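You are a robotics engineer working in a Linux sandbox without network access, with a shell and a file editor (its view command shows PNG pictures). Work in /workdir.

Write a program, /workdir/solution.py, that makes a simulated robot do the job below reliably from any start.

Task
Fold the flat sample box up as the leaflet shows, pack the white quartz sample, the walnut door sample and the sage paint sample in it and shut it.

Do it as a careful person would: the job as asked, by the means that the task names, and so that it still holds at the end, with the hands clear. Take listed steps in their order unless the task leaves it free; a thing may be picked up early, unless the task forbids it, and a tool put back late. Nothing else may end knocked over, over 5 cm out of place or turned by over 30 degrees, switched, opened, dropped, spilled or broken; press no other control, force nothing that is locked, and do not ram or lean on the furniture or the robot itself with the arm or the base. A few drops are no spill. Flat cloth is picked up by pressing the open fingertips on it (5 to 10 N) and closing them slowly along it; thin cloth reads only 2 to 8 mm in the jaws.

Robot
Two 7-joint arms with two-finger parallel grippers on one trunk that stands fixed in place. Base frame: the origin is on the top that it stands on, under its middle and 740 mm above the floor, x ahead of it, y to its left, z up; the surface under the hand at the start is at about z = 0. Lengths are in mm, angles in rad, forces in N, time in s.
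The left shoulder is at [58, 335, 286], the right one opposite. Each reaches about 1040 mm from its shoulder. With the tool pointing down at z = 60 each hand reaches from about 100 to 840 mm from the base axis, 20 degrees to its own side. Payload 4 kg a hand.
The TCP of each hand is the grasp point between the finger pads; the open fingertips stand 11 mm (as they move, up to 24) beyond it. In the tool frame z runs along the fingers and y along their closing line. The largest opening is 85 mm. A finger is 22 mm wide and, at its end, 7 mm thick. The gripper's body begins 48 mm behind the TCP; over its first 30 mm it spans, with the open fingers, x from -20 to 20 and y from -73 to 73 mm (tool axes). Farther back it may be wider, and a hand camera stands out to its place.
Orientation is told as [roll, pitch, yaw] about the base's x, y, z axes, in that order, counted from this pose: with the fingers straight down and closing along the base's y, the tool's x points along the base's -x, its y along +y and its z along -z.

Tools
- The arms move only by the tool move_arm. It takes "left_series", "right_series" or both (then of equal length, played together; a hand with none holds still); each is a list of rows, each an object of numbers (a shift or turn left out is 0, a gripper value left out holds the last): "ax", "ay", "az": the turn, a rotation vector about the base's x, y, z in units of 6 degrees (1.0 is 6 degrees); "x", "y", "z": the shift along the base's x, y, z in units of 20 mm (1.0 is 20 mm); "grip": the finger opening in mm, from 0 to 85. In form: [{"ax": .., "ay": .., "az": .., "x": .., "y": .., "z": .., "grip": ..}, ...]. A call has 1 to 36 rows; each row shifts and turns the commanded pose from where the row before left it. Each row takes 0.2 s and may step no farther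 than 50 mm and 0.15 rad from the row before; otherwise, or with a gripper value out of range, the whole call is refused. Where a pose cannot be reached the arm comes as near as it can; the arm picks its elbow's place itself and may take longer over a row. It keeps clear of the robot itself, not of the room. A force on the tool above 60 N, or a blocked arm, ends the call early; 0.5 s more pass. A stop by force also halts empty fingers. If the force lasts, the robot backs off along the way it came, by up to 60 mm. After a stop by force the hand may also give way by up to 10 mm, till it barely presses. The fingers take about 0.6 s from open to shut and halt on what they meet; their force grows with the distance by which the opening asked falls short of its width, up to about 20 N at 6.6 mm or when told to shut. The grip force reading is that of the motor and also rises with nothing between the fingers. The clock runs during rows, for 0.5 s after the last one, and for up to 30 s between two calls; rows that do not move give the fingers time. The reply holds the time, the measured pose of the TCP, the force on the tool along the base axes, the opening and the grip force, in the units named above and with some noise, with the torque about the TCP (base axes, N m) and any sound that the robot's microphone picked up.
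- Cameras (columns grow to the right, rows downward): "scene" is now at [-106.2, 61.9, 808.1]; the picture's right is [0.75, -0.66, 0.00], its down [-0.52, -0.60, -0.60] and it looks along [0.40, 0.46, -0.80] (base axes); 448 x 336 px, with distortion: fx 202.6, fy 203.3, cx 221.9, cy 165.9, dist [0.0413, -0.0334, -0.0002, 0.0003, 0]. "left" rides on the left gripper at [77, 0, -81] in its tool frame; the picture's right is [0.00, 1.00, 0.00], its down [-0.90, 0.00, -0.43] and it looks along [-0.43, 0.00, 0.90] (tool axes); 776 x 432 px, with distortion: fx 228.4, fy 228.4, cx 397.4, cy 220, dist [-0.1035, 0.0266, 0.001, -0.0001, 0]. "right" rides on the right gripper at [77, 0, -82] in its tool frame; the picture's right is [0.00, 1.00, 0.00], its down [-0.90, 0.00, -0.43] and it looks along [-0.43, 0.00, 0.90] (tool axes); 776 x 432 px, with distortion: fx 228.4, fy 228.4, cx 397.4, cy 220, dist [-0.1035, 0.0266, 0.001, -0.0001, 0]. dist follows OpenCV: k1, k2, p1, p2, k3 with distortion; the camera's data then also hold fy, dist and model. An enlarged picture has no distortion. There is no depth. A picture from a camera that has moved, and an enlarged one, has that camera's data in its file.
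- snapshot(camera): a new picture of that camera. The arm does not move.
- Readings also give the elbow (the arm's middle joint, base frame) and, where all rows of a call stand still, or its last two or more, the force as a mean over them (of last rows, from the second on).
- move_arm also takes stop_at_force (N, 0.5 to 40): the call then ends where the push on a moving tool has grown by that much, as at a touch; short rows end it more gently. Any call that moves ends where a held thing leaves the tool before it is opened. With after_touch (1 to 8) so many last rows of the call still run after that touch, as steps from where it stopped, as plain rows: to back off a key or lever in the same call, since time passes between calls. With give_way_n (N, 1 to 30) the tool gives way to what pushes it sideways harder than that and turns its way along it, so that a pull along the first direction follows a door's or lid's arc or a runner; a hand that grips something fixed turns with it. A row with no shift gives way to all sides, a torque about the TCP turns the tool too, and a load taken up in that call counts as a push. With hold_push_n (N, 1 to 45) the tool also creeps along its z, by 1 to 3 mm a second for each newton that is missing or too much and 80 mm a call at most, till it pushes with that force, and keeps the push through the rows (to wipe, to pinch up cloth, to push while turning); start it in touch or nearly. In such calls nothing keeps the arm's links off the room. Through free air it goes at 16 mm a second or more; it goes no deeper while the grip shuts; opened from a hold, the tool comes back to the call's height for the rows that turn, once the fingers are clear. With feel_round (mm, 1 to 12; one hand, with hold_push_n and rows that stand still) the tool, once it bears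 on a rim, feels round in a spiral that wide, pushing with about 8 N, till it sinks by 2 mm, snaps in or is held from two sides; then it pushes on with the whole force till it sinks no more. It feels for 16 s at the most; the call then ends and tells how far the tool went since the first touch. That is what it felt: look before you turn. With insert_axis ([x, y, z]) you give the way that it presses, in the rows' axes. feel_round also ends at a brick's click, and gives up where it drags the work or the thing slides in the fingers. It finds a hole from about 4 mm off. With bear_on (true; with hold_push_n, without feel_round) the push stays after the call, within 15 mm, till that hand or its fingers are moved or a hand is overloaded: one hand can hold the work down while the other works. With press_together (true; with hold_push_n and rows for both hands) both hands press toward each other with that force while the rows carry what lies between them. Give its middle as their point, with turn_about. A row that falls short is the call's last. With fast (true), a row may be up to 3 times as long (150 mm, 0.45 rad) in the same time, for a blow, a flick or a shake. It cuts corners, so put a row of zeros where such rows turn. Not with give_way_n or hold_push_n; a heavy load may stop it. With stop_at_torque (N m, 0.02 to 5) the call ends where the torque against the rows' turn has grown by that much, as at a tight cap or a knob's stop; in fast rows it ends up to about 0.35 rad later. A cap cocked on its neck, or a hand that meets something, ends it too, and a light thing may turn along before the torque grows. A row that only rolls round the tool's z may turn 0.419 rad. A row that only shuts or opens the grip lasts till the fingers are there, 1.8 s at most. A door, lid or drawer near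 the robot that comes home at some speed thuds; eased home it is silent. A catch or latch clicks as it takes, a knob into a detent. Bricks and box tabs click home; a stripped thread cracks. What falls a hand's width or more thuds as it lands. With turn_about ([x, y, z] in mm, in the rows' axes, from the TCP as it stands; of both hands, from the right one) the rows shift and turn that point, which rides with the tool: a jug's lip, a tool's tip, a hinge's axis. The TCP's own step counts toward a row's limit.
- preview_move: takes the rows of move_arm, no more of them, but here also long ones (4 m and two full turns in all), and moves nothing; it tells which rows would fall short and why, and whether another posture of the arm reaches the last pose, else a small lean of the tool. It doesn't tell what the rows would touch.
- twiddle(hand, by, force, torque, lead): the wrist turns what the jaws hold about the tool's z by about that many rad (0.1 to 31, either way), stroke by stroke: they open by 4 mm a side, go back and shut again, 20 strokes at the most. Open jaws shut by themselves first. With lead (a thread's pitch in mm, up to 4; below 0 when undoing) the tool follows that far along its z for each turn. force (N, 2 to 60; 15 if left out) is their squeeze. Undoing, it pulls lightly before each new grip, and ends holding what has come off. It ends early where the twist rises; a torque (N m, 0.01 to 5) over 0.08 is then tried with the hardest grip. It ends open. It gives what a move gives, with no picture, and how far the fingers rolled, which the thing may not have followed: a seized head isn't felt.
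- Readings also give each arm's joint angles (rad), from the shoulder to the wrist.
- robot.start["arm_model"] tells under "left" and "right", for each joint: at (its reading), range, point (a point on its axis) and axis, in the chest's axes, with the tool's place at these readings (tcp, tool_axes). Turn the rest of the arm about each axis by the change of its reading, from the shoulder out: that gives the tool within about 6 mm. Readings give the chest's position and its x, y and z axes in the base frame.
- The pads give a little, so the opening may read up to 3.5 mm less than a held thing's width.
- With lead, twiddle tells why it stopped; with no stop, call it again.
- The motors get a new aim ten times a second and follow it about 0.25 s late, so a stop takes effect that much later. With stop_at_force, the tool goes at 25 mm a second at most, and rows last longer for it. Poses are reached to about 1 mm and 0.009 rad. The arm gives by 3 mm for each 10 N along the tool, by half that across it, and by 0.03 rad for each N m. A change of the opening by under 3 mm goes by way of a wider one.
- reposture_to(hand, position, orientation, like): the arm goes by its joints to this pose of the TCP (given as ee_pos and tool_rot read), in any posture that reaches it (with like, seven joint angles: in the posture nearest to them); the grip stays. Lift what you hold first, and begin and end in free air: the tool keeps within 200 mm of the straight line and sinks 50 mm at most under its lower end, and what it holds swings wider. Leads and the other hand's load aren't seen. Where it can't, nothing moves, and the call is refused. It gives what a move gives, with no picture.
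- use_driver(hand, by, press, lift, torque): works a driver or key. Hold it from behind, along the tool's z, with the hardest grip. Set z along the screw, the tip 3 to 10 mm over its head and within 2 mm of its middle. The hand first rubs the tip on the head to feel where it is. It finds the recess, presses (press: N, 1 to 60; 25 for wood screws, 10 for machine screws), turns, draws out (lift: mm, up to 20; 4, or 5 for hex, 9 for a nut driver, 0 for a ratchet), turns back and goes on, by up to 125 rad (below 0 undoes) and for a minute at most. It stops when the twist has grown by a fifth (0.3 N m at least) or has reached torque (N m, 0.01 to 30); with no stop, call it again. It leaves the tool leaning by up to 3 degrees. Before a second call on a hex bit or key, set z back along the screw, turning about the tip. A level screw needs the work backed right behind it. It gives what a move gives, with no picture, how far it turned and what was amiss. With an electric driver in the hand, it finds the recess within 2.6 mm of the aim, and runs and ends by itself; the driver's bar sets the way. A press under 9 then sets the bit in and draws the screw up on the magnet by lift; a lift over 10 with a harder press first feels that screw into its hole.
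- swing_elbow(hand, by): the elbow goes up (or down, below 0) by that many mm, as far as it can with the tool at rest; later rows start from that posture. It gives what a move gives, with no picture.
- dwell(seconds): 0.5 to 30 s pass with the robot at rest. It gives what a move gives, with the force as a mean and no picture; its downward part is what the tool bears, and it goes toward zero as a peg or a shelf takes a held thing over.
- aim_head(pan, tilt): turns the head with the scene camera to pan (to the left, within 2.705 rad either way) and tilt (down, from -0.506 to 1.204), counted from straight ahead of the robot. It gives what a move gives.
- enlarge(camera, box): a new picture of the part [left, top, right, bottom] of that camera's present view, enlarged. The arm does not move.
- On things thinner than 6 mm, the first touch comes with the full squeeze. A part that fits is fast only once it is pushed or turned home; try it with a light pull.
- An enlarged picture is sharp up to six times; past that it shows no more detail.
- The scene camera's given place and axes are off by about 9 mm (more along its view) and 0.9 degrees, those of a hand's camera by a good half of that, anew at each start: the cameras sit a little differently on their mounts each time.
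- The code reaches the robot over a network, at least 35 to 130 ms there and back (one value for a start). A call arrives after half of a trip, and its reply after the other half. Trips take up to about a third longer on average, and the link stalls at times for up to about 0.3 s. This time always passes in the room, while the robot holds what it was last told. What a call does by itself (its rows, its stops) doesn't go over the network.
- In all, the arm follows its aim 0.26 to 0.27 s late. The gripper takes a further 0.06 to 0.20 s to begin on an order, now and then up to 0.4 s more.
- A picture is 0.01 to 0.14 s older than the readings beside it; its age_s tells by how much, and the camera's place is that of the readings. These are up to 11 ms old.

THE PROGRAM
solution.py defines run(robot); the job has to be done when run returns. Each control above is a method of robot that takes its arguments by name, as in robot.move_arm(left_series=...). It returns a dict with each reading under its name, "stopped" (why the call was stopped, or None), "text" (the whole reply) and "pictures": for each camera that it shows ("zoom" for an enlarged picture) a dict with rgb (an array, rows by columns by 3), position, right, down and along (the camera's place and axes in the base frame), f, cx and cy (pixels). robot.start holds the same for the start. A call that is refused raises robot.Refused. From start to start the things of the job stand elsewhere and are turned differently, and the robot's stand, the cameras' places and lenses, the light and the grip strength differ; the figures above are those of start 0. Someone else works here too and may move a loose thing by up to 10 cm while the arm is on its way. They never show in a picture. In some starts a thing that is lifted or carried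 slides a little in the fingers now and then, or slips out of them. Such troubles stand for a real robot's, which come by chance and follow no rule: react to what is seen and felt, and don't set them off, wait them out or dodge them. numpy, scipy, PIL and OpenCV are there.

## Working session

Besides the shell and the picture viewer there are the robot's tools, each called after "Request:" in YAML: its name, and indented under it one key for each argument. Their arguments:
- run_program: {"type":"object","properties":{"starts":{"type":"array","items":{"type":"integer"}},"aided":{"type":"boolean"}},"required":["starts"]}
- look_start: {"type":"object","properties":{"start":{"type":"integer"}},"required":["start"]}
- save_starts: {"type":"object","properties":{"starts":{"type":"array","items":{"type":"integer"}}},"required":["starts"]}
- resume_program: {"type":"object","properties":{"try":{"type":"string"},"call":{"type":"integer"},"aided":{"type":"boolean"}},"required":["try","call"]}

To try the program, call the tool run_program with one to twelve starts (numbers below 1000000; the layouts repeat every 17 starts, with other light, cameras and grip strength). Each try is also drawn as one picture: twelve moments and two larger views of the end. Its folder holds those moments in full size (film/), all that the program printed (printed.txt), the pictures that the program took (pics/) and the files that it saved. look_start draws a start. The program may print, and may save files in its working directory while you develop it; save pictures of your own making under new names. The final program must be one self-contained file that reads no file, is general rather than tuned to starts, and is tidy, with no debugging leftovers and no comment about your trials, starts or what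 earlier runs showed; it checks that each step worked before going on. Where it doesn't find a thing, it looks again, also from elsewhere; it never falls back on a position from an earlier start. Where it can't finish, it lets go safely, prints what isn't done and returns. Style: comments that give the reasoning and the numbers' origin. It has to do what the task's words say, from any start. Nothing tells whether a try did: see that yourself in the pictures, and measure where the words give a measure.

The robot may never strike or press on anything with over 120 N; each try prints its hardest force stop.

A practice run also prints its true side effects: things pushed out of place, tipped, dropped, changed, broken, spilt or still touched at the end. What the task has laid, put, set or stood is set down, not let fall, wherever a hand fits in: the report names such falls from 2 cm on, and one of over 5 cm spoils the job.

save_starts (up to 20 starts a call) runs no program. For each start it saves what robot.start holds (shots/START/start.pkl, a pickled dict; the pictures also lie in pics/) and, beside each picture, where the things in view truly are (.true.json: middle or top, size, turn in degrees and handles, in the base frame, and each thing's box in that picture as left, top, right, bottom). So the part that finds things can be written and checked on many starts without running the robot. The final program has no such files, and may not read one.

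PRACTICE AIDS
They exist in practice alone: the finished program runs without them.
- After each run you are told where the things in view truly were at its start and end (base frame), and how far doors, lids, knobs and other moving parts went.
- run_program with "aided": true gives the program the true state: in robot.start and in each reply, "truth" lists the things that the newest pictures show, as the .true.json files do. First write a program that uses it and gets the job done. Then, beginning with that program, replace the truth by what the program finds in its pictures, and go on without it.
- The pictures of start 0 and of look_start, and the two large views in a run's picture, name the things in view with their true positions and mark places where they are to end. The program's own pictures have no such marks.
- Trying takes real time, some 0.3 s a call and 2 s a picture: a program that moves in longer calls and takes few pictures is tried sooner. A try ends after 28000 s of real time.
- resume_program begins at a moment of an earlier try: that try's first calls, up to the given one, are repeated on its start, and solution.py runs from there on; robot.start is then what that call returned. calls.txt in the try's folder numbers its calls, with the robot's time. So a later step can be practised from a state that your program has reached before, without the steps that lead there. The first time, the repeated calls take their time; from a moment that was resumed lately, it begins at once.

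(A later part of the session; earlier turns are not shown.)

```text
truly, at the start (base frame, mm): flat sample box middle [281.0, 279.0, 2.0], turned 120.0 degrees; white quartz sample middle [613.0, 469.0, 10.0], turned 138.0 degrees; flat sample box inside top [279.0, 278.0, 3.0], turned 120.0 degrees; walnut door sample middle [466.0, 532.0, 10.0], turned -146.0 degrees; sage paint sample middle [548.0, 257.0, 10.0], turned 127.0 degrees; sample box leaflet middle [348.0, -45.0, 133.0], turned -130.0 degrees; flat sample box inner wall middle [435.0, 370.0, 2.0], turned to 0.0 degrees (shut 90.0, open 0.0); flat sample box right front ear middle [327.0, 442.0, 2.0], turned to -0.0 degrees (shut 90.0, open 0.0); flat sample box wall top middle [411.0, 355.0, 2.0], turned to -0.0 degrees (shut 90.0, open 0.0); flat sample box front wall middle [386.0, 341.0, 2.0], turned to -0.0 degrees (shut 90.0, open 0.0); flat sample box left side middle [340.0, 178.0, 2.0], turned to 0.0 degrees (shut 90.0, open 0.0); flat sample box left back ear middle [235.0, 116.0, 2.0], turned to 0.0 degrees (shut 90.0, open 0.0); flat sample box right side middle [221.0, 380.0, 2.0], turned to 0.0 degrees (shut 90.0, open 0.0); flat sample box left front ear middle [445.0, 240.0, 2.0], turned to -0.0 degrees (shut 90.0, open 0.0); flat sample box left lid wing middle [126.0, 63.0, 2.0], turned to 0.0 degrees (shut 90.0, open 0.0); flat sample box back wall middle [175.0, 217.0, 2.0], turned to -0.0 degrees (shut 90.0, open 0.0)
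truly, at the end (base frame, mm): flat sample box middle [319.0, 251.0, 2.0], turned -49.0 degrees; flat sample box inside top [320.0, 252.0, 3.0], turned -49.0 degrees; flat sample box wall top middle [249.0, 189.0, 53.0], turned to 88.1 degrees (shut 90.0, open 0.0); flat sample box lid middle [324.0, 256.0, 54.0], turned to 91.5 degrees (shut 90.0, open 0.0); flat sample box lid flap middle [255.0, 195.0, 34.0], turned to 88.2 degrees (shut 90.0, open 0.0); flat sample box inner wall middle [252.0, 192.0, 28.0], turned to 91.1 degrees (shut 90.0, open 0.0); flat sample box front wall middle [247.0, 187.0, 27.0], turned to 89.4 degrees (shut 90.0, open 0.0); flat sample box right lid wing middle [377.0, 190.0, 34.0], turned to 99.6 degrees (shut 90.0, open 0.0); flat sample box right side middle [380.0, 183.0, 27.0], turned to 90.6 degrees (shut 90.0, open 0.0); flat sample box left side middle [259.0, 320.0, 27.0], turned to 89.5 degrees (shut 90.0, open 0.0); flat sample box right back ear middle [431.0, 266.0, 27.0], turned to 89.5 degrees (shut 90.0, open 0.0); flat sample box back wall middle [392.0, 316.0, 27.0], turned to 87.8 degrees (shut 90.0, open 0.0); sample box leaflet middle [348.0, -45.0, 133.0], turned -130.0 degrees
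truly, parts that move: flat sample box inner wall turns from 90 (shut) to 0 (open) degrees: 0 at the start, 0 to 109.5 on the way, 91.1 at the end; flat sample box right front ear turns from 90 (shut) to 0 (open) degrees: -0 at the start, -77.9 to 154.6 on the way, 89.6 at the end; flat sample box wall top turns from 90 (shut) to 0 (open) degrees: -0 at the start, -0 to 88.4 on the way, 88.1 at the end; flat sample box front wall turns from 90 (shut) to 0 (open) degrees: -0 at the start, -0 to 91 on the way, 89.4 at the end; flat sample box left side turns from 90 (shut) to 0 (open) degrees: 0 at the start, 0 to 130.5 on the way, 89.5 at the end; flat sample box left back ear turns from 90 (shut) to 0 (open) degrees: 0 at the start, 0 to 160.6 on the way, 95.3 at the end; flat sample box right side turns from 90 (shut) to 0 (open) degrees: 0 at the start, 0 to 160.8 on the way, 90.6 at the end; flat sample box left front ear turns from 90 (shut) to 0 (open) degrees: -0 at the start, -0 to 152.6 on the way, 89.6 at the end
The box is folded, packed and shut.

start 54: the program ran to its end; ended at 1437 s after 673 calls; force stops 0; side effects: none; picture: runs/064_start54/film.png
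truly, at the start (base frame, mm): flat sample box middle [162.0, -113.0, 2.0], turned -174.0 degrees; white quartz sample middle [264.0, 207.0, 10.0], turned -141.0 degrees; flat sample box inside top [162.0, -115.0, 3.0], turned -174.0 degrees; walnut door sample middle [393.0, -60.0, 10.0], turned 54.0 degrees; sage paint sample middle [452.0, 87.0, 10.0], turned -3.0 degrees; sample box leaflet middle [462.0, -364.0, 133.0], turned -105.0 degrees; flat sample box left back ear middle [291.0, -222.0, 2.0], turned to 0.0 degrees (shut 90.0, open 0.0); flat sample box left side middle [279.0, -101.0, 2.0], turned to 0.0 degrees (shut 90.0, open 0.0); flat sample box left lid wing middle [294.0, -343.0, 2.0], turned to 0.0 degrees (shut 90.0, open 0.0); flat sample box left front ear middle [266.0, 21.0, 2.0], turned to -0.0 degrees (shut 90.0, open 0.0); flat sample box back wall middle [175.0, -235.0, 2.0], turned to -0.0 degrees (shut 90.0, open 0.0); flat sample box lid middle [187.0, -351.0, 2.0], turned to 0.0 degrees (shut 90.0, open 0.0); flat sample box front wall middle [149.0, 9.0, 2.0], turned to -0.0 degrees (shut 90.0, open 0.0); flat sample box wall top middle [146.0, 37.0, 2.0], turned to -0.0 degrees (shut 90.0, open 0.0); flat sample box inner wall middle [143.0, 66.0, 2.0], turned to 0.0 degrees (shut 90.0, open 0.0)
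truly, at the end (base frame, mm): flat sample box wall top middle [492.0, 303.0, 52.0], turned to 91.4 degrees (shut 90.0, open 0.0); flat sample box lid flap middle [486.0, 297.0, 37.0], turned to 88.6 degrees (shut 90.0, open 0.0); flat sample box lid middle [427.0, 226.0, 56.0], turned to 90.7 degrees (shut 90.0, open 0.0); flat sample box inner wall middle [489.0, 300.0, 27.0], turned to 87.8 degrees (shut 90.0, open 0.0); flat sample box front wall middle [494.0, 306.0, 27.0], turned to 89.5 degrees (shut 90.0, open 0.0); flat sample box left lid wing middle [494.0, 176.0, 36.0], turned to 99.7 degrees (shut 90.0, open 0.0); flat sample box right side middle [362.0, 290.0, 27.0], turned to 91.2 degrees (shut 90.0, open 0.0); flat sample box left side middle [502.0, 173.0, 27.0], turned to 90.0 degrees (shut 90.0, open 0.0); flat sample box back wall middle [369.0, 156.0, 27.0], turned to 87.4 degrees (shut 90.0, open 0.0); flat sample box left back ear middle [420.0, 119.0, 27.0], turned to 89.5 degrees (shut 90.0, open 0.0); sample box leaflet middle [462.0, -364.0, 133.0], turned -105.0 degrees
truly, parts that move: flat sample box left back ear turns from 90 (shut) to 0 (open) degrees: 0 at the start, -78 to 153.4 on the way, 89.5 at the end; flat sample box left side turns from 90 (shut) to 0 (open) degrees: 0 at the start, 0 to 160.8 on the way, 90 at the end; flat sample box left lid wing turns from 90 (shut) to 0 (open) degrees: 0 at the start, 0 to 172 on the way, 99.7 at the end; flat sample box left front ear turns from 90 (shut) to 0 (open) degrees: -0 at the start, -78.1 to 148.9 on the way, 89.6 at the end; flat sample box back wall turns from 90 (shut) to 0 (open) degrees: -0 at the start, -0.3 to 90.5 on the way, 87.4 at the end; flat sample box lid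 turns from 90 (shut) to 0 (open) degrees: 0 at the start, -3.6 to 90.9 on the way, 90.7 at the end; flat sample box front wall turns from 90 (shut) to 0 (open) degrees: -0 at the start, -0 to 90 on the way, 89.5 at the end; flat sample box wall top turns from 90 (shut) to 0 (open) degrees: -0 at the start, -0 to 97.5 on the way, 91.4 at the end
The box is folded, packed and shut.

start 55: the program ran to its end; ended at 1254 s after 614 calls; force stops 0; side effects: none; picture: runs/064_start55/film.png
truly, at the start (base frame, mm): flat sample box middle [317.0, 380.0, 2.0], turned 113.0 degrees; white quartz sample middle [366.0, 665.0, 10.0], turned 52.0 degrees; flat sample box inside top [316.0, 379.0, 3.0], turned 113.0 degrees; walnut door sample middle [523.0, 580.0, 10.0], turned 104.0 degrees; sage paint sample middle [667.0, 422.0, 10.0], turned 148.0 degrees; sample box leaflet middle [493.0, 70.0, 133.0], turned -131.0 degrees; flat sample box right front ear middle [383.0, 536.0, 2.0], turned to -0.0 degrees (shut 90.0, open 0.0); flat sample box right side middle [271.0, 487.0, 2.0], turned to 0.0 degrees (shut 90.0, open 0.0); flat sample box wall top middle [456.0, 440.0, 2.0], turned to -0.0 degrees (shut 90.0, open 0.0); flat sample box inner wall middle [482.0, 451.0, 2.0], turned to 0.0 degrees (shut 90.0, open 0.0); flat sample box front wall middle [429.0, 428.0, 2.0], turned to -0.0 degrees (shut 90.0, open 0.0); flat sample box left back ear middle [252.0, 224.0, 2.0], turned to 0.0 degrees (shut 90.0, open 0.0); flat sample box left side middle [364.0, 272.0, 2.0], turned to 0.0 degrees (shut 90.0, open 0.0); flat sample box right back ear middle [159.0, 439.0, 2.0], turned to 0.0 degrees (shut 90.0, open 0.0); flat sample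 box left front ear middle [476.0, 321.0, 2.0], turned to -0.0 degrees (shut 90.0, open 0.0); flat sample box left lid wing middle [137.0, 185.0, 2.0], turned to 0.0 degrees (shut 90.0, open 0.0)
truly, at the end (base frame, mm): flat sample box middle [241.0, 157.0, 2.0], turned -24.0 degrees; flat sample box inside top [242.0, 159.0, 3.0], turned -24.0 degrees; flat sample box wall top middle [203.0, 72.0, 53.0], turned to 89.7 degrees (shut 90.0, open 0.0); flat sample box lid flap middle [206.0, 80.0, 35.0], turned to 88.4 degrees (shut 90.0, open 0.0); flat sample box lid middle [244.0, 164.0, 54.0], turned to 91.2 degrees (shut 90.0, open 0.0); flat sample box inner wall middle [204.0, 76.0, 27.0], turned to 89.5 degrees (shut 90.0, open 0.0); flat sample box front wall middle [201.0, 69.0, 27.0], turned to 89.4 degrees (shut 90.0, open 0.0); flat sample box left lid wing middle [167.0, 195.0, 35.0], turned to 99.8 degrees (shut 90.0, open 0.0); flat sample box right lid wing middle [319.0, 125.0, 35.0], turned to 98.6 degrees (shut 90.0, open 0.0); flat sample box left side middle [159.0, 195.0, 27.0], turned to 91.1 degrees (shut 90.0, open 0.0); flat sample box right side middle [324.0, 119.0, 27.0], turned to 90.5 degrees (shut 90.0, open 0.0); flat sample box back wall middle [282.0, 246.0, 27.0], turned to 87.7 degrees (shut 90.0, open 0.0); flat sample box right back ear middle [337.0, 215.0, 27.0], turned to 92.4 degrees (shut 90.0, open 0.0); sample box leaflet middle [493.0, 70.0, 133.0], turned -131.0 degrees
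truly, parts that move: flat sample box right front ear turns from 90 (shut) to 0 (open) degrees: -0 at the start, -77.7 to 156.9 on the way, 89.6 at the end; flat sample box right side turns from 90 (shut) to 0 (open) degrees: 0 at the start, 0 to 160.8 on the way, 90.5 at the end; flat sample box wall top turns from 90 (shut) to 0 (open) degrees: -0 at the start, -0 to 97.6 on the way, 89.7 at the end; flat sample box inner wall turns from 90 (shut) to 0 (open) degrees: 0 at the start, 0 to 109.5 on the way, 89.5 at the end; flat sample box front wall turns from 90 (shut) to 0 (open) degrees: -0 at the start, -0 to 90 on the way, 89.4 at the end; flat sample box left back ear turns from 90 (shut) to 0 (open) degrees: 0 at the start, -77.5 to 158 on the way, 91.5 at the end; flat sample box left side turns from 90 (shut) to 0 (open) degrees: 0 at the start, 0 to 160.7 on the way, 91.1 at the end; flat sample box right back ear turns from 90 (shut) to 0 (open) degrees: 0 at the start, -77.7 to 161.1 on the way, 92.4 at the end
The box is folded, packed and shut.

start 56: the program ran to its end; ended at 1310 s after 639 calls; force stops 0; side effects: none; picture: runs/064_start56/film.png
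truly, at the start (base frame, mm): flat sample box middle [331.0, 408.0, 2.0], turned 113.0 degrees; white quartz sample middle [369.0, 646.0, 10.0], turned -139.0 degrees; flat sample box inside top [329.0, 407.0, 3.0], turned 113.0 degrees; walnut door sample middle [577.0, 280.0, 10.0], turned -64.0 degrees; sage paint sample middle [720.0, 407.0, 10.0], turned -128.0 degrees; sample box leaflet middle [399.0, 44.0, 133.0], turned -131.0 degrees; flat sample box left back ear middle [265.0, 252.0, 2.0], turned to 0.0 degrees (shut 90.0, open 0.0); flat sample box right front ear middle [398.0, 563.0, 2.0], turned to -0.0 degrees (shut 90.0, open 0.0); flat sample box left side middle [377.0, 300.0, 2.0], turned to 0.0 degrees (shut 90.0, open 0.0); flat sample box right side middle [285.0, 515.0, 2.0], turned to 0.0 degrees (shut 90.0, open 0.0); flat sample box front wall middle [443.0, 456.0, 2.0], turned to -0.0 degrees (shut 90.0, open 0.0); flat sample box left lid wing middle [150.0, 214.0, 2.0], turned to 0.0 degrees (shut 90.0, open 0.0); flat sample box wall top middle [470.0, 467.0, 2.0], turned to -0.0 degrees (shut 90.0, open 0.0); flat sample box inner wall middle [496.0, 478.0, 2.0], turned to 0.0 degrees (shut 90.0, open 0.0); flat sample box left front ear middle [490.0, 348.0, 2.0], turned to -0.0 degrees (shut 90.0, open 0.0); flat sample box right back ear middle [173.0, 467.0, 2.0], turned to 0.0 degrees (shut 90.0, open 0.0)
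truly, at the end (base frame, mm): flat sample box inside top [381.0, 393.0, 3.0], turned -24.0 degrees; flat sample box wall top middle [343.0, 306.0, 53.0], turned to 90.0 degrees (shut 90.0, open 0.0); flat sample box lid flap middle [346.0, 313.0, 37.0], turned to 88.6 degrees (shut 90.0, open 0.0); flat sample box lid middle [384.0, 398.0, 55.0], turned to 90.7 degrees (shut 90.0, open 0.0); flat sample box inner wall middle [344.0, 309.0, 27.0], turned to 89.2 degrees (shut 90.0, open 0.0); flat sample box front wall middle [341.0, 303.0, 27.0], turned to 89.4 degrees (shut 90.0, open 0.0); flat sample box right lid wing middle [459.0, 360.0, 36.0], turned to 99.2 degrees (shut 90.0, open 0.0); flat sample box left side middle [297.0, 428.0, 27.0], turned to 91.2 degrees (shut 90.0, open 0.0); flat sample box right side middle [464.0, 354.0, 27.0], turned to 89.8 degrees (shut 90.0, open 0.0); flat sample box back wall middle [420.0, 481.0, 27.0], turned to 87.4 degrees (shut 90.0, open 0.0); flat sample box right back ear middle [476.0, 451.0, 27.0], turned to 89.4 degrees (shut 90.0, open 0.0); sample box leaflet middle [399.0, 44.0, 133.0], turned -131.0 degrees
truly, parts that move: flat sample box left back ear turns from 90 (shut) to 0 (open) degrees: 0 at the start, -75.6 to 153.4 on the way, 90 at the end; flat sample box right front ear turns from 90 (shut) to 0 (open) degrees: -0 at the start, -77.6 to 157.4 on the way, 89.6 at the end; flat sample box left side turns from 90 (shut) to 0 (open) degrees: 0 at the start, 0 to 160.4 on the way, 91.2 at the end; flat sample box right side turns from 90 (shut) to 0 (open) degrees: 0 at the start, 0 to 160.7 on the way, 89.8 at the end; flat sample box front wall turns from 90 (shut) to 0 (open) degrees: -0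 at the start, -0 to 90.5 on the way, 89.4 at the end; flat sample box left lid wing turns from 90 (shut) to 0 (open) degrees: 0 at the start, 0 to 172 on the way, 99.8 at the end; flat sample box wall top turns from 90 (shut) to 0 (open) degrees: -0 at the start, -0 to 98.2 on the way, 90 at the end; flat sample box inner wall turns from 90 (shut) to 0 (open) degrees: 0 at the start, 0 to 109.3 on the way, 89.2 at the end
The box is folded, packed and shut.

start 57: the program ran to its end; ended at 938 s after 445 calls; force stops 0; side effects: none; picture: runs/064_start57/film.png
truly, at the start (base frame, mm): flat sample box middle [195.0, 233.0, 2.0], turned 133.0 degrees; white quartz sample middle [433.0, 568.0, 10.0], turned -107.0 degrees; flat sample box inside top [194.0, 232.0, 3.0], turned 133.0 degrees; walnut door sample middle [545.0, 510.0, 10.0], turned -173.0 degrees; sage paint sample middle [477.0, 319.0, 10.0], turned 21.0 degrees; sample box leaflet middle [344.0, -49.0, 133.0], turned -137.0 degrees; flat sample box left front ear middle [364.0, 232.0, 2.0], turned to -0.0 degrees (shut 90.0, open 0.0); flat sample box left side middle [275.0, 148.0, 2.0], turned to 0.0 degrees (shut 90.0, open 0.0); flat sample box left back ear middle [187.0, 65.0, 2.0], turned to 0.0 degrees (shut 90.0, open 0.0); flat sample box front wall middle [284.0, 317.0, 2.0], turned to -0.0 degrees (shut 90.0, open 0.0); flat sample box wall top middle [305.0, 337.0, 2.0], turned to -0.0 degrees (shut 90.0, open 0.0); flat sample box inner wall middle [325.0, 357.0, 2.0], turned to 0.0 degrees (shut 90.0, open 0.0); flat sample box right front ear middle [204.0, 403.0, 2.0], turned to -0.0 degrees (shut 90.0, open 0.0); flat sample box back wall middle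 [106.0, 149.0, 2.0], turned to -0.0 degrees (shut 90.0, open 0.0)
truly, at the end (base frame, mm): flat sample box middle [314.0, 407.0, 2.0], turned 5.0 degrees; white quartz sample middle [575.0, 597.0, 10.0], turned -107.0 degrees; flat sample box inside top [314.0, 409.0, 3.0], turned 5.0 degrees; walnut door sample middle [729.0, 326.0, 10.0], turned -174.0 degrees; sage paint sample middle [726.0, 449.0, 10.0], turned 22.0 degrees; flat sample box inner wall middle [323.0, 304.0, 56.0], turned to 70.6 degrees (shut 90.0, open 0.0); flat sample box wall top middle [325.0, 280.0, 45.0], turned to 40.5 degrees (shut 90.0, open 0.0); flat sample box front wall middle [324.0, 295.0, 22.0], turned to 52.1 degrees (shut 90.0, open 0.0); flat sample box left front ear middle [261.0, 308.0, 27.0], turned to 89.2 degrees (shut 90.0, open 0.0); flat sample box right front ear middle [384.0, 319.0, 27.0], turned to 89.2 degrees (shut 90.0, open 0.0); flat sample box right side middle [404.0, 415.0, 27.0], turned to 91.0 degrees (shut 90.0, open 0.0); flat sample box left side middle [223.0, 399.0, 27.0], turned to 91.0 degrees (shut 90.0, open 0.0); flat sample box right back ear middle [368.0, 506.0, 27.0], turned to 89.9 degrees (shut 90.0, open 0.0); flat sample box left back ear middle [243.0, 494.0, 27.0], turned to 91.0 degrees (shut 90.0, open 0.0); flat sample box back wall middle [303.0, 529.0, 2.0], turned to 0.2 degrees (shut 90.0, open 0.0); flat sample box lid middle [292.0, 645.0, 2.0], turned to -0.2 degrees (shut 90.0, open 0.0)
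truly, parts that move: flat sample box left front ear turns from 90 (shut) to 0 (open) degrees: -0 at the start, -78.4 to 154 on the way, 89.2 at the end; flat sample box left side turns from 90 (shut) to 0 (open) degrees: 0 at the start, 0 to 161 on the way, 91 at the end; flat sample box left back ear turns from 90 (shut) to 0 (open) degrees: 0 at the start, -78.3 to 156.5 on the way, 91 at the end; flat sample box front wall turns from 90 (shut) to 0 (open) degrees: -0 at the start, -0 to 90.5 on the way, 52.1 at the end; flat sample box wall top turns from 90 (shut) to 0 (open) degrees: -0 at the start, -0 to 72.4 on the way, 40.5 at the end; flat sample box inner wall turns from 90 (shut) to 0 (open) degrees: 0 at the start, 0 to 118.7 on the way, 70.6 at the end; flat sample box right front ear turns from 90 (shut) to 0 (open) degrees: -0 at the start, -77.3 to 156.5 on the way, 89.2 at the end; flat sample box back wall turns from 90 (shut) to 0 (open) degrees: -0 at the start, -0.2 to 0.5 on the way, 0.2 at the end
Gave up: it does not stay as it should. Not done: roll front wall, seat front wall, crease lid flap, crease left lid wing, crease right lid wing, lift back wall, upright back wall, pack white quartz sample, pack walnut door sample, pack sage paint sample, shut lid.

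start 58: the program ran to its end; ended at 1242 s after 588 calls; force stops 0; side effects: none; picture: runs/064_start58/film.png
truly, at the start (base frame, mm): flat sample box middle [268.0, 349.0, 2.0], turned 128.0 degrees; white quartz sample middle [459.0, 538.0, 10.0], turned 54.0 degrees; flat sample box inside top [266.0, 348.0, 3.0], turned 128.0 degrees; walnut door sample middle [350.0, 639.0, 10.0], turned -130.0 degrees; sage paint sample middle [638.0, 297.0, 10.0], turned -149.0 degrees; sample box leaflet middle [358.0, -58.0, 133.0], turned -142.0 degrees; flat sample box inner wall middle [409.0, 460.0, 2.0], turned to 0.0 degrees (shut 90.0, open 0.0); flat sample box wall top middle [387.0, 442.0, 2.0], turned to -0.0 degrees (shut 90.0, open 0.0); flat sample box left back ear middle [244.0, 182.0, 2.0], turned to 0.0 degrees (shut 90.0, open 0.0); flat sample box front wall middle [364.0, 425.0, 2.0], turned to -0.0 degrees (shut 90.0, open 0.0); flat sample box left side middle [340.0, 257.0, 2.0], turned to 0.0 degrees (shut 90.0, open 0.0); flat sample box right front ear middle [292.0, 517.0, 2.0], turned to -0.0 degrees (shut 90.0, open 0.0); flat sample box left front ear middle [436.0, 332.0, 2.0], turned to -0.0 degrees (shut 90.0, open 0.0); flat sample box left lid wing middle [142.0, 115.0, 2.0], turned to 0.0 degrees (shut 90.0, open 0.0); flat sample box back wall middle [171.0, 274.0, 2.0], turned to -0.0 degrees (shut 90.0, open 0.0); flat sample box right side middle [196.0, 442.0, 2.0], turned to 0.0 degrees (shut 90.0, open 0.0)
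truly, at the end (base frame, mm): flat sample box inside top [276.0, 380.0, 3.0], turned 158.0 degrees; flat sample box wall top middle [311.0, 469.0, 52.0], turned to 92.1 degrees (shut 90.0, open 0.0); flat sample box lid middle [274.0, 375.0, 51.0], turned to 93.4 degrees (shut 90.0, open 0.0); flat sample box lid flap middle [308.0, 461.0, 28.0], turned to 86.4 degrees (shut 90.0, open 0.0); flat sample box inner wall middle [310.0, 465.0, 27.0], turned to 87.1 degrees (shut 90.0, open 0.0); flat sample box front wall middle [313.0, 472.0, 27.0], turned to 89.5 degrees (shut 90.0, open 0.0); flat sample box left lid wing middle [353.0, 347.0, 31.0], turned to 99.5 degrees (shut 90.0, open 0.0); flat sample box right lid wing middle [198.0, 409.0, 31.0], turned to 99.7 degrees (shut 90.0, open 0.0); flat sample box left side middle [362.0, 348.0, 27.0], turned to 90.2 degrees (shut 90.0, open 0.0); flat sample box right side middle [192.0, 415.0, 27.0], turned to 90.0 degrees (shut 90.0, open 0.0); flat sample box back wall middle [241.0, 291.0, 27.0], turned to 87.6 degrees (shut 90.0, open 0.0); sample box leaflet middle [358.0, -58.0, 133.0], turned -142.0 degrees
truly, parts that move: flat sample box inner wall turns from 90 (shut) to 0 (open) degrees: 0 at the start, 0 to 109.5 on the way, 87.1 at the end; flat sample box wall top turns from 90 (shut) to 0 (open) degrees: -0 at the start, -0 to 98.2 on the way, 92.1 at the end; flat sample box left back ear turns from 90 (shut) to 0 (open) degrees: 0 at the start, -77.3 to 156.1 on the way, 90.4 at the end; flat sample box front wall turns from 90 (shut) to 0 (open) degrees: -0 at the start, -0 to 90.5 on the way, 89.5 at the end; flat sample box left side turns from 90 (shut) to 0 (open) degrees: 0 at the start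, 0 to 160.7 on the way, 90.2 at the end; flat sample box right front ear turns from 90 (shut) to 0 (open) degrees: -0 at the start, -77.6 to 155.6 on the way, 89.6 at the end; flat sample box left front ear turns from 90 (shut) to 0 (open) degrees: -0 at the start, -77.4 to 160.1 on the way, 89.6 at the end; flat sample box left lid wing turns from 90 (shut) to 0 (open) degrees: 0 at the start, 0 to 172 on the way, 99.5 at the end
The box is folded, packed and shut.

start 59: the program ran to its end; ended at 1192 s after 604 calls; force stops 0; side effects: none; picture: runs/064_start59/film.png
truly, at the start (base frame, mm): flat sample box middle [301.0, 419.0, 2.0], turned 145.0 degrees; white quartz sample middle [505.0, 603.0, 10.0], turned 46.0 degrees; flat sample box inside top [300.0, 417.0, 3.0], turned 145.0 degrees; walnut door sample middle [703.0, 453.0, 10.0], turned 128.0 degrees; sage paint sample middle [547.0, 380.0, 10.0], turned 72.0 degrees; sample box leaflet middle [408.0, 44.0, 133.0], turned -141.0 degrees; flat sample box left front ear middle [467.0, 453.0, 2.0], turned to -0.0 degrees (shut 90.0, open 0.0); flat sample box inner wall middle [403.0, 566.0, 2.0], turned to 0.0 degrees (shut 90.0, open 0.0); flat sample box wall top middle [387.0, 543.0, 2.0], turned to -0.0 degrees (shut 90.0, open 0.0); flat sample box left lid wing middle [252.0, 158.0, 2.0], turned to 0.0 degrees (shut 90.0, open 0.0); flat sample box front wall middle [371.0, 519.0, 2.0], turned to -0.0 degrees (shut 90.0, open 0.0); flat sample box left back ear middle [328.0, 252.0, 2.0], turned to 0.0 degrees (shut 90.0, open 0.0); flat sample box left side middle [398.0, 352.0, 2.0], turned to 0.0 degrees (shut 90.0, open 0.0); flat sample box right front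 ear middle [274.0, 586.0, 2.0], turned to -0.0 degrees (shut 90.0, open 0.0); flat sample box lid middle [165.0, 222.0, 2.0], turned to 0.0 degrees (shut 90.0, open 0.0); flat sample box lid flap middle [102.0, 129.0, 2.0], turned to 0.0 degrees (shut 90.0, open 0.0)
truly, at the end (base frame, mm): flat sample box wall top middle [557.0, 426.0, 53.0], turned to 91.0 degrees (shut 90.0, open 0.0); flat sample box lid middle [466.0, 384.0, 52.0], turned to 92.9 degrees (shut 90.0, open 0.0); flat sample box lid flap middle [550.0, 423.0, 29.0], turned to 86.8 degrees (shut 90.0, open 0.0); flat sample box inner wall middle [554.0, 425.0, 27.0], turned to 88.2 degrees (shut 90.0, open 0.0); flat sample box front wall middle [560.0, 428.0, 27.0], turned to 89.4 degrees (shut 90.0, open 0.0); flat sample box right lid wing middle [434.0, 461.0, 32.0], turned to 99.7 degrees (shut 90.0, open 0.0); flat sample box left side middle [511.0, 304.0, 27.0], turned to 90.3 degrees (shut 90.0, open 0.0); flat sample box right side middle [434.0, 470.0, 27.0], turned to 89.6 degrees (shut 90.0, open 0.0); flat sample box back wall middle [384.0, 346.0, 27.0], turned to 87.7 degrees (shut 90.0, open 0.0); flat sample box right back ear middle [361.0, 405.0, 27.0], turned to 89.5 degrees (shut 90.0, open 0.0); sample box leaflet middle [408.0, 44.0, 133.0], turned -141.0 degrees
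truly, parts that move: flat sample box left front ear turns from 90 (shut) to 0 (open) degrees: -0 at the start, -75.7 to 160.9 on the way, 89.6 at the end; flat sample box inner wall turns from 90 (shut) to 0 (open) degrees: 0 at the start, 0 to 109.5 on the way, 88.2 at the end; flat sample box wall top turns from 90 (shut) to 0 (open) degrees: -0 at the start, -0 to 98.1 on the way, 91 at the end; flat sample box left lid wing turns from 90 (shut) to 0 (open) degrees: 0 at the start, 0 to 172 on the way, 99.8 at the end; flat sample box front wall turns from 90 (shut) to 0 (open) degrees: -0 at the start, -0 to 90.5 on the way, 89.4 at the end; flat sample box left back ear turns from 90 (shut) to 0 (open) degrees: 0 at the start, -75.7 to 158.6 on the way, 91.3 at the end; flat sample box left side turns from 90 (shut) to 0 (open) degrees: 0 at the start, 0 to 160.3 on the way, 90.3 at the end; flat sample box right front ear turns from 90 (shut) to 0 (open) degrees: -0 at the start, -77.6 to 155 on the way, 89.6 at the end
The box is folded, packed and shut.

start 60: the program ran to its end; ended at 1272 s after 639 calls; force stops 0; side effects: none; picture: runs/064_start60/film.png
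truly, at the start (base frame, mm): flat sample box middle [312.0, 362.0, 2.0], turned 108.0 degrees; white quartz sample middle [632.0, 616.0, 10.0], turned -45.0 degrees; flat sample box inside top [310.0, 361.0, 3.0], turned 108.0 degrees; walnut door sample middle [423.0, 663.0, 10.0], turned 16.0 degrees; sage paint sample middle [600.0, 354.0, 10.0], turned -135.0 degrees; sample box leaflet middle [364.0, 30.0, 133.0], turned -142.0 degrees; flat sample box right front ear middle [392.0, 511.0, 2.0], turned to -0.0 degrees (shut 90.0, open 0.0); flat sample box wall top middle [456.0, 408.0, 2.0], turned to -0.0 degrees (shut 90.0, open 0.0); flat sample box inner wall middle [483.0, 417.0, 2.0], turned to 0.0 degrees (shut 90.0, open 0.0); flat sample box front wall middle [428.0, 399.0, 2.0], turned to -0.0 degrees (shut 90.0, open 0.0); flat sample box left side middle [348.0, 250.0, 2.0], turned to 0.0 degrees (shut 90.0, open 0.0); flat sample box left back ear middle [233.0, 213.0, 2.0], turned to 0.0 degrees (shut 90.0, open 0.0); flat sample box right side middle [276.0, 473.0, 2.0], turned to 0.0 degrees (shut 90.0, open 0.0); flat sample box left front ear middle [465.0, 288.0, 2.0], turned to -0.0 degrees (shut 90.0, open 0.0); flat sample box left lid wing middle [115.0, 184.0, 2.0], turned to 0.0 degrees (shut 90.0, open 0.0); flat sample box right back ear middle [160.0, 435.0, 2.0], turned to 0.0 degrees (shut 90.0, open 0.0)
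truly, at the end (base frame, mm): flat sample box middle [301.0, 318.0, 2.0], turned 14.0 degrees; flat sample box inside top [301.0, 320.0, 3.0], turned 14.0 degrees; flat sample box wall top middle [324.0, 228.0, 53.0], turned to 88.9 degrees (shut 90.0, open 0.0); flat sample box lid flap middle [322.0, 236.0, 34.0], turned to 88.0 degrees (shut 90.0, open 0.0); flat sample box lid middle [299.0, 325.0, 54.0], turned to 91.5 degrees (shut 90.0, open 0.0); flat sample box inner wall middle [323.0, 231.0, 28.0], turned to 90.3 degrees (shut 90.0, open 0.0); flat sample box front wall middle [325.0, 224.0, 27.0], turned to 89.4 degrees (shut 90.0, open 0.0); flat sample box right lid wing middle [381.0, 342.0, 34.0], turned to 99.0 degrees (shut 90.0, open 0.0); flat sample box left lid wing middle [219.0, 301.0, 34.0], turned to 99.7 degrees (shut 90.0, open 0.0); flat sample box right side middle [390.0, 341.0, 27.0], turned to 89.8 degrees (shut 90.0, open 0.0); flat sample box left side middle [213.0, 296.0, 27.0], turned to 91.3 degrees (shut 90.0, open 0.0); flat sample box back wall middle [277.0, 413.0, 27.0], turned to 87.5 degrees (shut 90.0, open 0.0); flat sample box right back ear middle [339.0, 424.0, 27.0], turned to 89.4 degrees (shut 90.0, open 0.0); sample box leaflet middle [364.0, 30.0, 133.0], turned -142.0 degrees
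truly, parts that move: flat sample box right front ear turns from 90 (shut) to 0 (open) degrees: -0 at the start, -77.8 to 155.9 on the way, 89.6 at the end; flat sample box wall top turns from 90 (shut) to 0 (open) degrees: -0 at the start, -0 to 98.2 on the way, 88.9 at the end; flat sample box inner wall turns from 90 (shut) to 0 (open) degrees: 0 at the start, 0 to 109.8 on the way, 90.3 at the end; flat sample box front wall turns from 90 (shut) to 0 (open) degrees: -0 at the start, -0 to 90.5 on the way, 89.4 at the end; flat sample box left side turns from 90 (shut) to 0 (open) degrees: 0 at the start, 0 to 160.7 on the way, 91.3 at the end; flat sample box left back ear turns from 90 (shut) to 0 (open) degrees: 0 at the start, -77.4 to 158.1 on the way, 90.8 at the end; flat sample box right side turns from 90 (shut) to 0 (open) degrees: 0 at the start, 0 to 160.6 on the way, 89.8 at the end; flat sample box left front ear turns from 90 (shut) to 0 (open) degrees: -0 at the start, -77.5 to 151.5 on the way, 89.6 at the end
The box is folded, packed and shut.

start 61: the program ran to its end; ended at 1237 s after 631 calls; force stops 2, the hardest at 60 N; side effects: none; picture: runs/064_start61/film.png
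truly, at the start (base frame, mm): flat sample box middle [274.0, 349.0, 2.0], turned 140.0 degrees; white quartz sample middle [526.0, 492.0, 10.0], turned -91.0 degrees; flat sample box inside top [273.0, 348.0, 3.0], turned 140.0 degrees; walnut door sample middle [542.0, 698.0, 10.0], turned 23.0 degrees; sage paint sample middle [618.0, 324.0, 10.0], turned 104.0 degrees; sample box leaflet middle [449.0, 86.0, 133.0], turned -138.0 degrees; flat sample box inner wall middle [391.0, 486.0, 2.0], turned to 0.0 degrees (shut 90.0, open 0.0); flat sample box wall top middle [372.0, 464.0, 2.0], turned to -0.0 degrees (shut 90.0, open 0.0); flat sample box front wall middle [353.0, 442.0, 2.0], turned to -0.0 degrees (shut 90.0, open 0.0); flat sample box left front ear middle [443.0, 367.0, 2.0], turned to -0.0 degrees (shut 90.0, open 0.0); flat sample box right front ear middle [264.0, 518.0, 2.0], turned to -0.0 degrees (shut 90.0, open 0.0); flat sample box left back ear middle [285.0, 181.0, 2.0], turned to 0.0 degrees (shut 90.0, open 0.0); flat sample box left lid wing middle [199.0, 95.0, 2.0], turned to 0.0 degrees (shut 90.0, open 0.0); flat sample box left side middle [364.0, 273.0, 2.0], turned to 0.0 degrees (shut 90.0, open 0.0); flat sample box lid middle [119.0, 167.0, 2.0], turned to 0.0 degrees (shut 90.0, open 0.0); flat sample box back wall middle [195.0, 256.0, 2.0], turned to -0.0 degrees (shut 90.0, open 0.0)
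truly, at the end (base frame, mm): flat sample box inside top [221.0, 201.0, 3.0], turned -29.0 degrees; flat sample box wall top middle [175.0, 117.0, 52.0], turned to 91.3 degrees (shut 90.0, open 0.0); flat sample box lid middle [224.0, 205.0, 51.0], turned to 93.6 degrees (shut 90.0, open 0.0); flat sample box lid flap middle [179.0, 124.0, 28.0], turned to 86.2 degrees (shut 90.0, open 0.0); flat sample box inner wall middle [177.0, 120.0, 27.0], turned to 87.9 degrees (shut 90.0, open 0.0); flat sample box front wall middle [174.0, 114.0, 27.0], turned to 89.5 degrees (shut 90.0, open 0.0); flat sample box right lid wing middle [296.0, 163.0, 31.0], turned to 99.3 degrees (shut 90.0, open 0.0); flat sample box left side middle [140.0, 243.0, 27.0], turned to 91.1 degrees (shut 90.0, open 0.0); flat sample box right side middle [301.0, 155.0, 27.0], turned to 89.9 degrees (shut 90.0, open 0.0); flat sample box back wall middle [267.0, 285.0, 27.0], turned to 87.6 degrees (shut 90.0, open 0.0); flat sample box right back ear middle [320.0, 251.0, 27.0], turned to 89.5 degrees (shut 90.0, open 0.0); sample box leaflet middle [449.0, 86.0, 133.0], turned -138.0 degrees
truly, parts that move: flat sample box inner wall turns from 90 (shut) to 0 (open) degrees: 0 at the start, 0 to 109.1 on the way, 87.9 at the end; flat sample box wall top turns from 90 (shut) to 0 (open) degrees: -0 at the start, -0.1 to 98 on the way, 91.3 at the end; flat sample box front wall turns from 90 (shut) to 0 (open) degrees: -0 at the start, -0 to 90.4 on the way, 89.5 at the end; flat sample box left front ear turns from 90 (shut) to 0 (open) degrees: -0 at the start, -76.6 to 152.6 on the way, 89.6 at the end; flat sample box right front ear turns from 90 (shut) to 0 (open) degrees: -0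 at the start, -55.2 to 156.2 on the way, 89.6 at the end; flat sample box left back ear turns from 90 (shut) to 0 (open) degrees: 0 at the start, -76.5 to 152.5 on the way, 89.5 at the end; flat sample box left lid wing turns from 90 (shut) to 0 (open) degrees: 0 at the start, 0 to 172 on the way, 99.7 at the end; flat sample box left side turns from 90 (shut) to 0 (open) degrees: 0 at the start, 0 to 160.5 on the way, 91.1 at the end
The box is folded, packed and shut.
```

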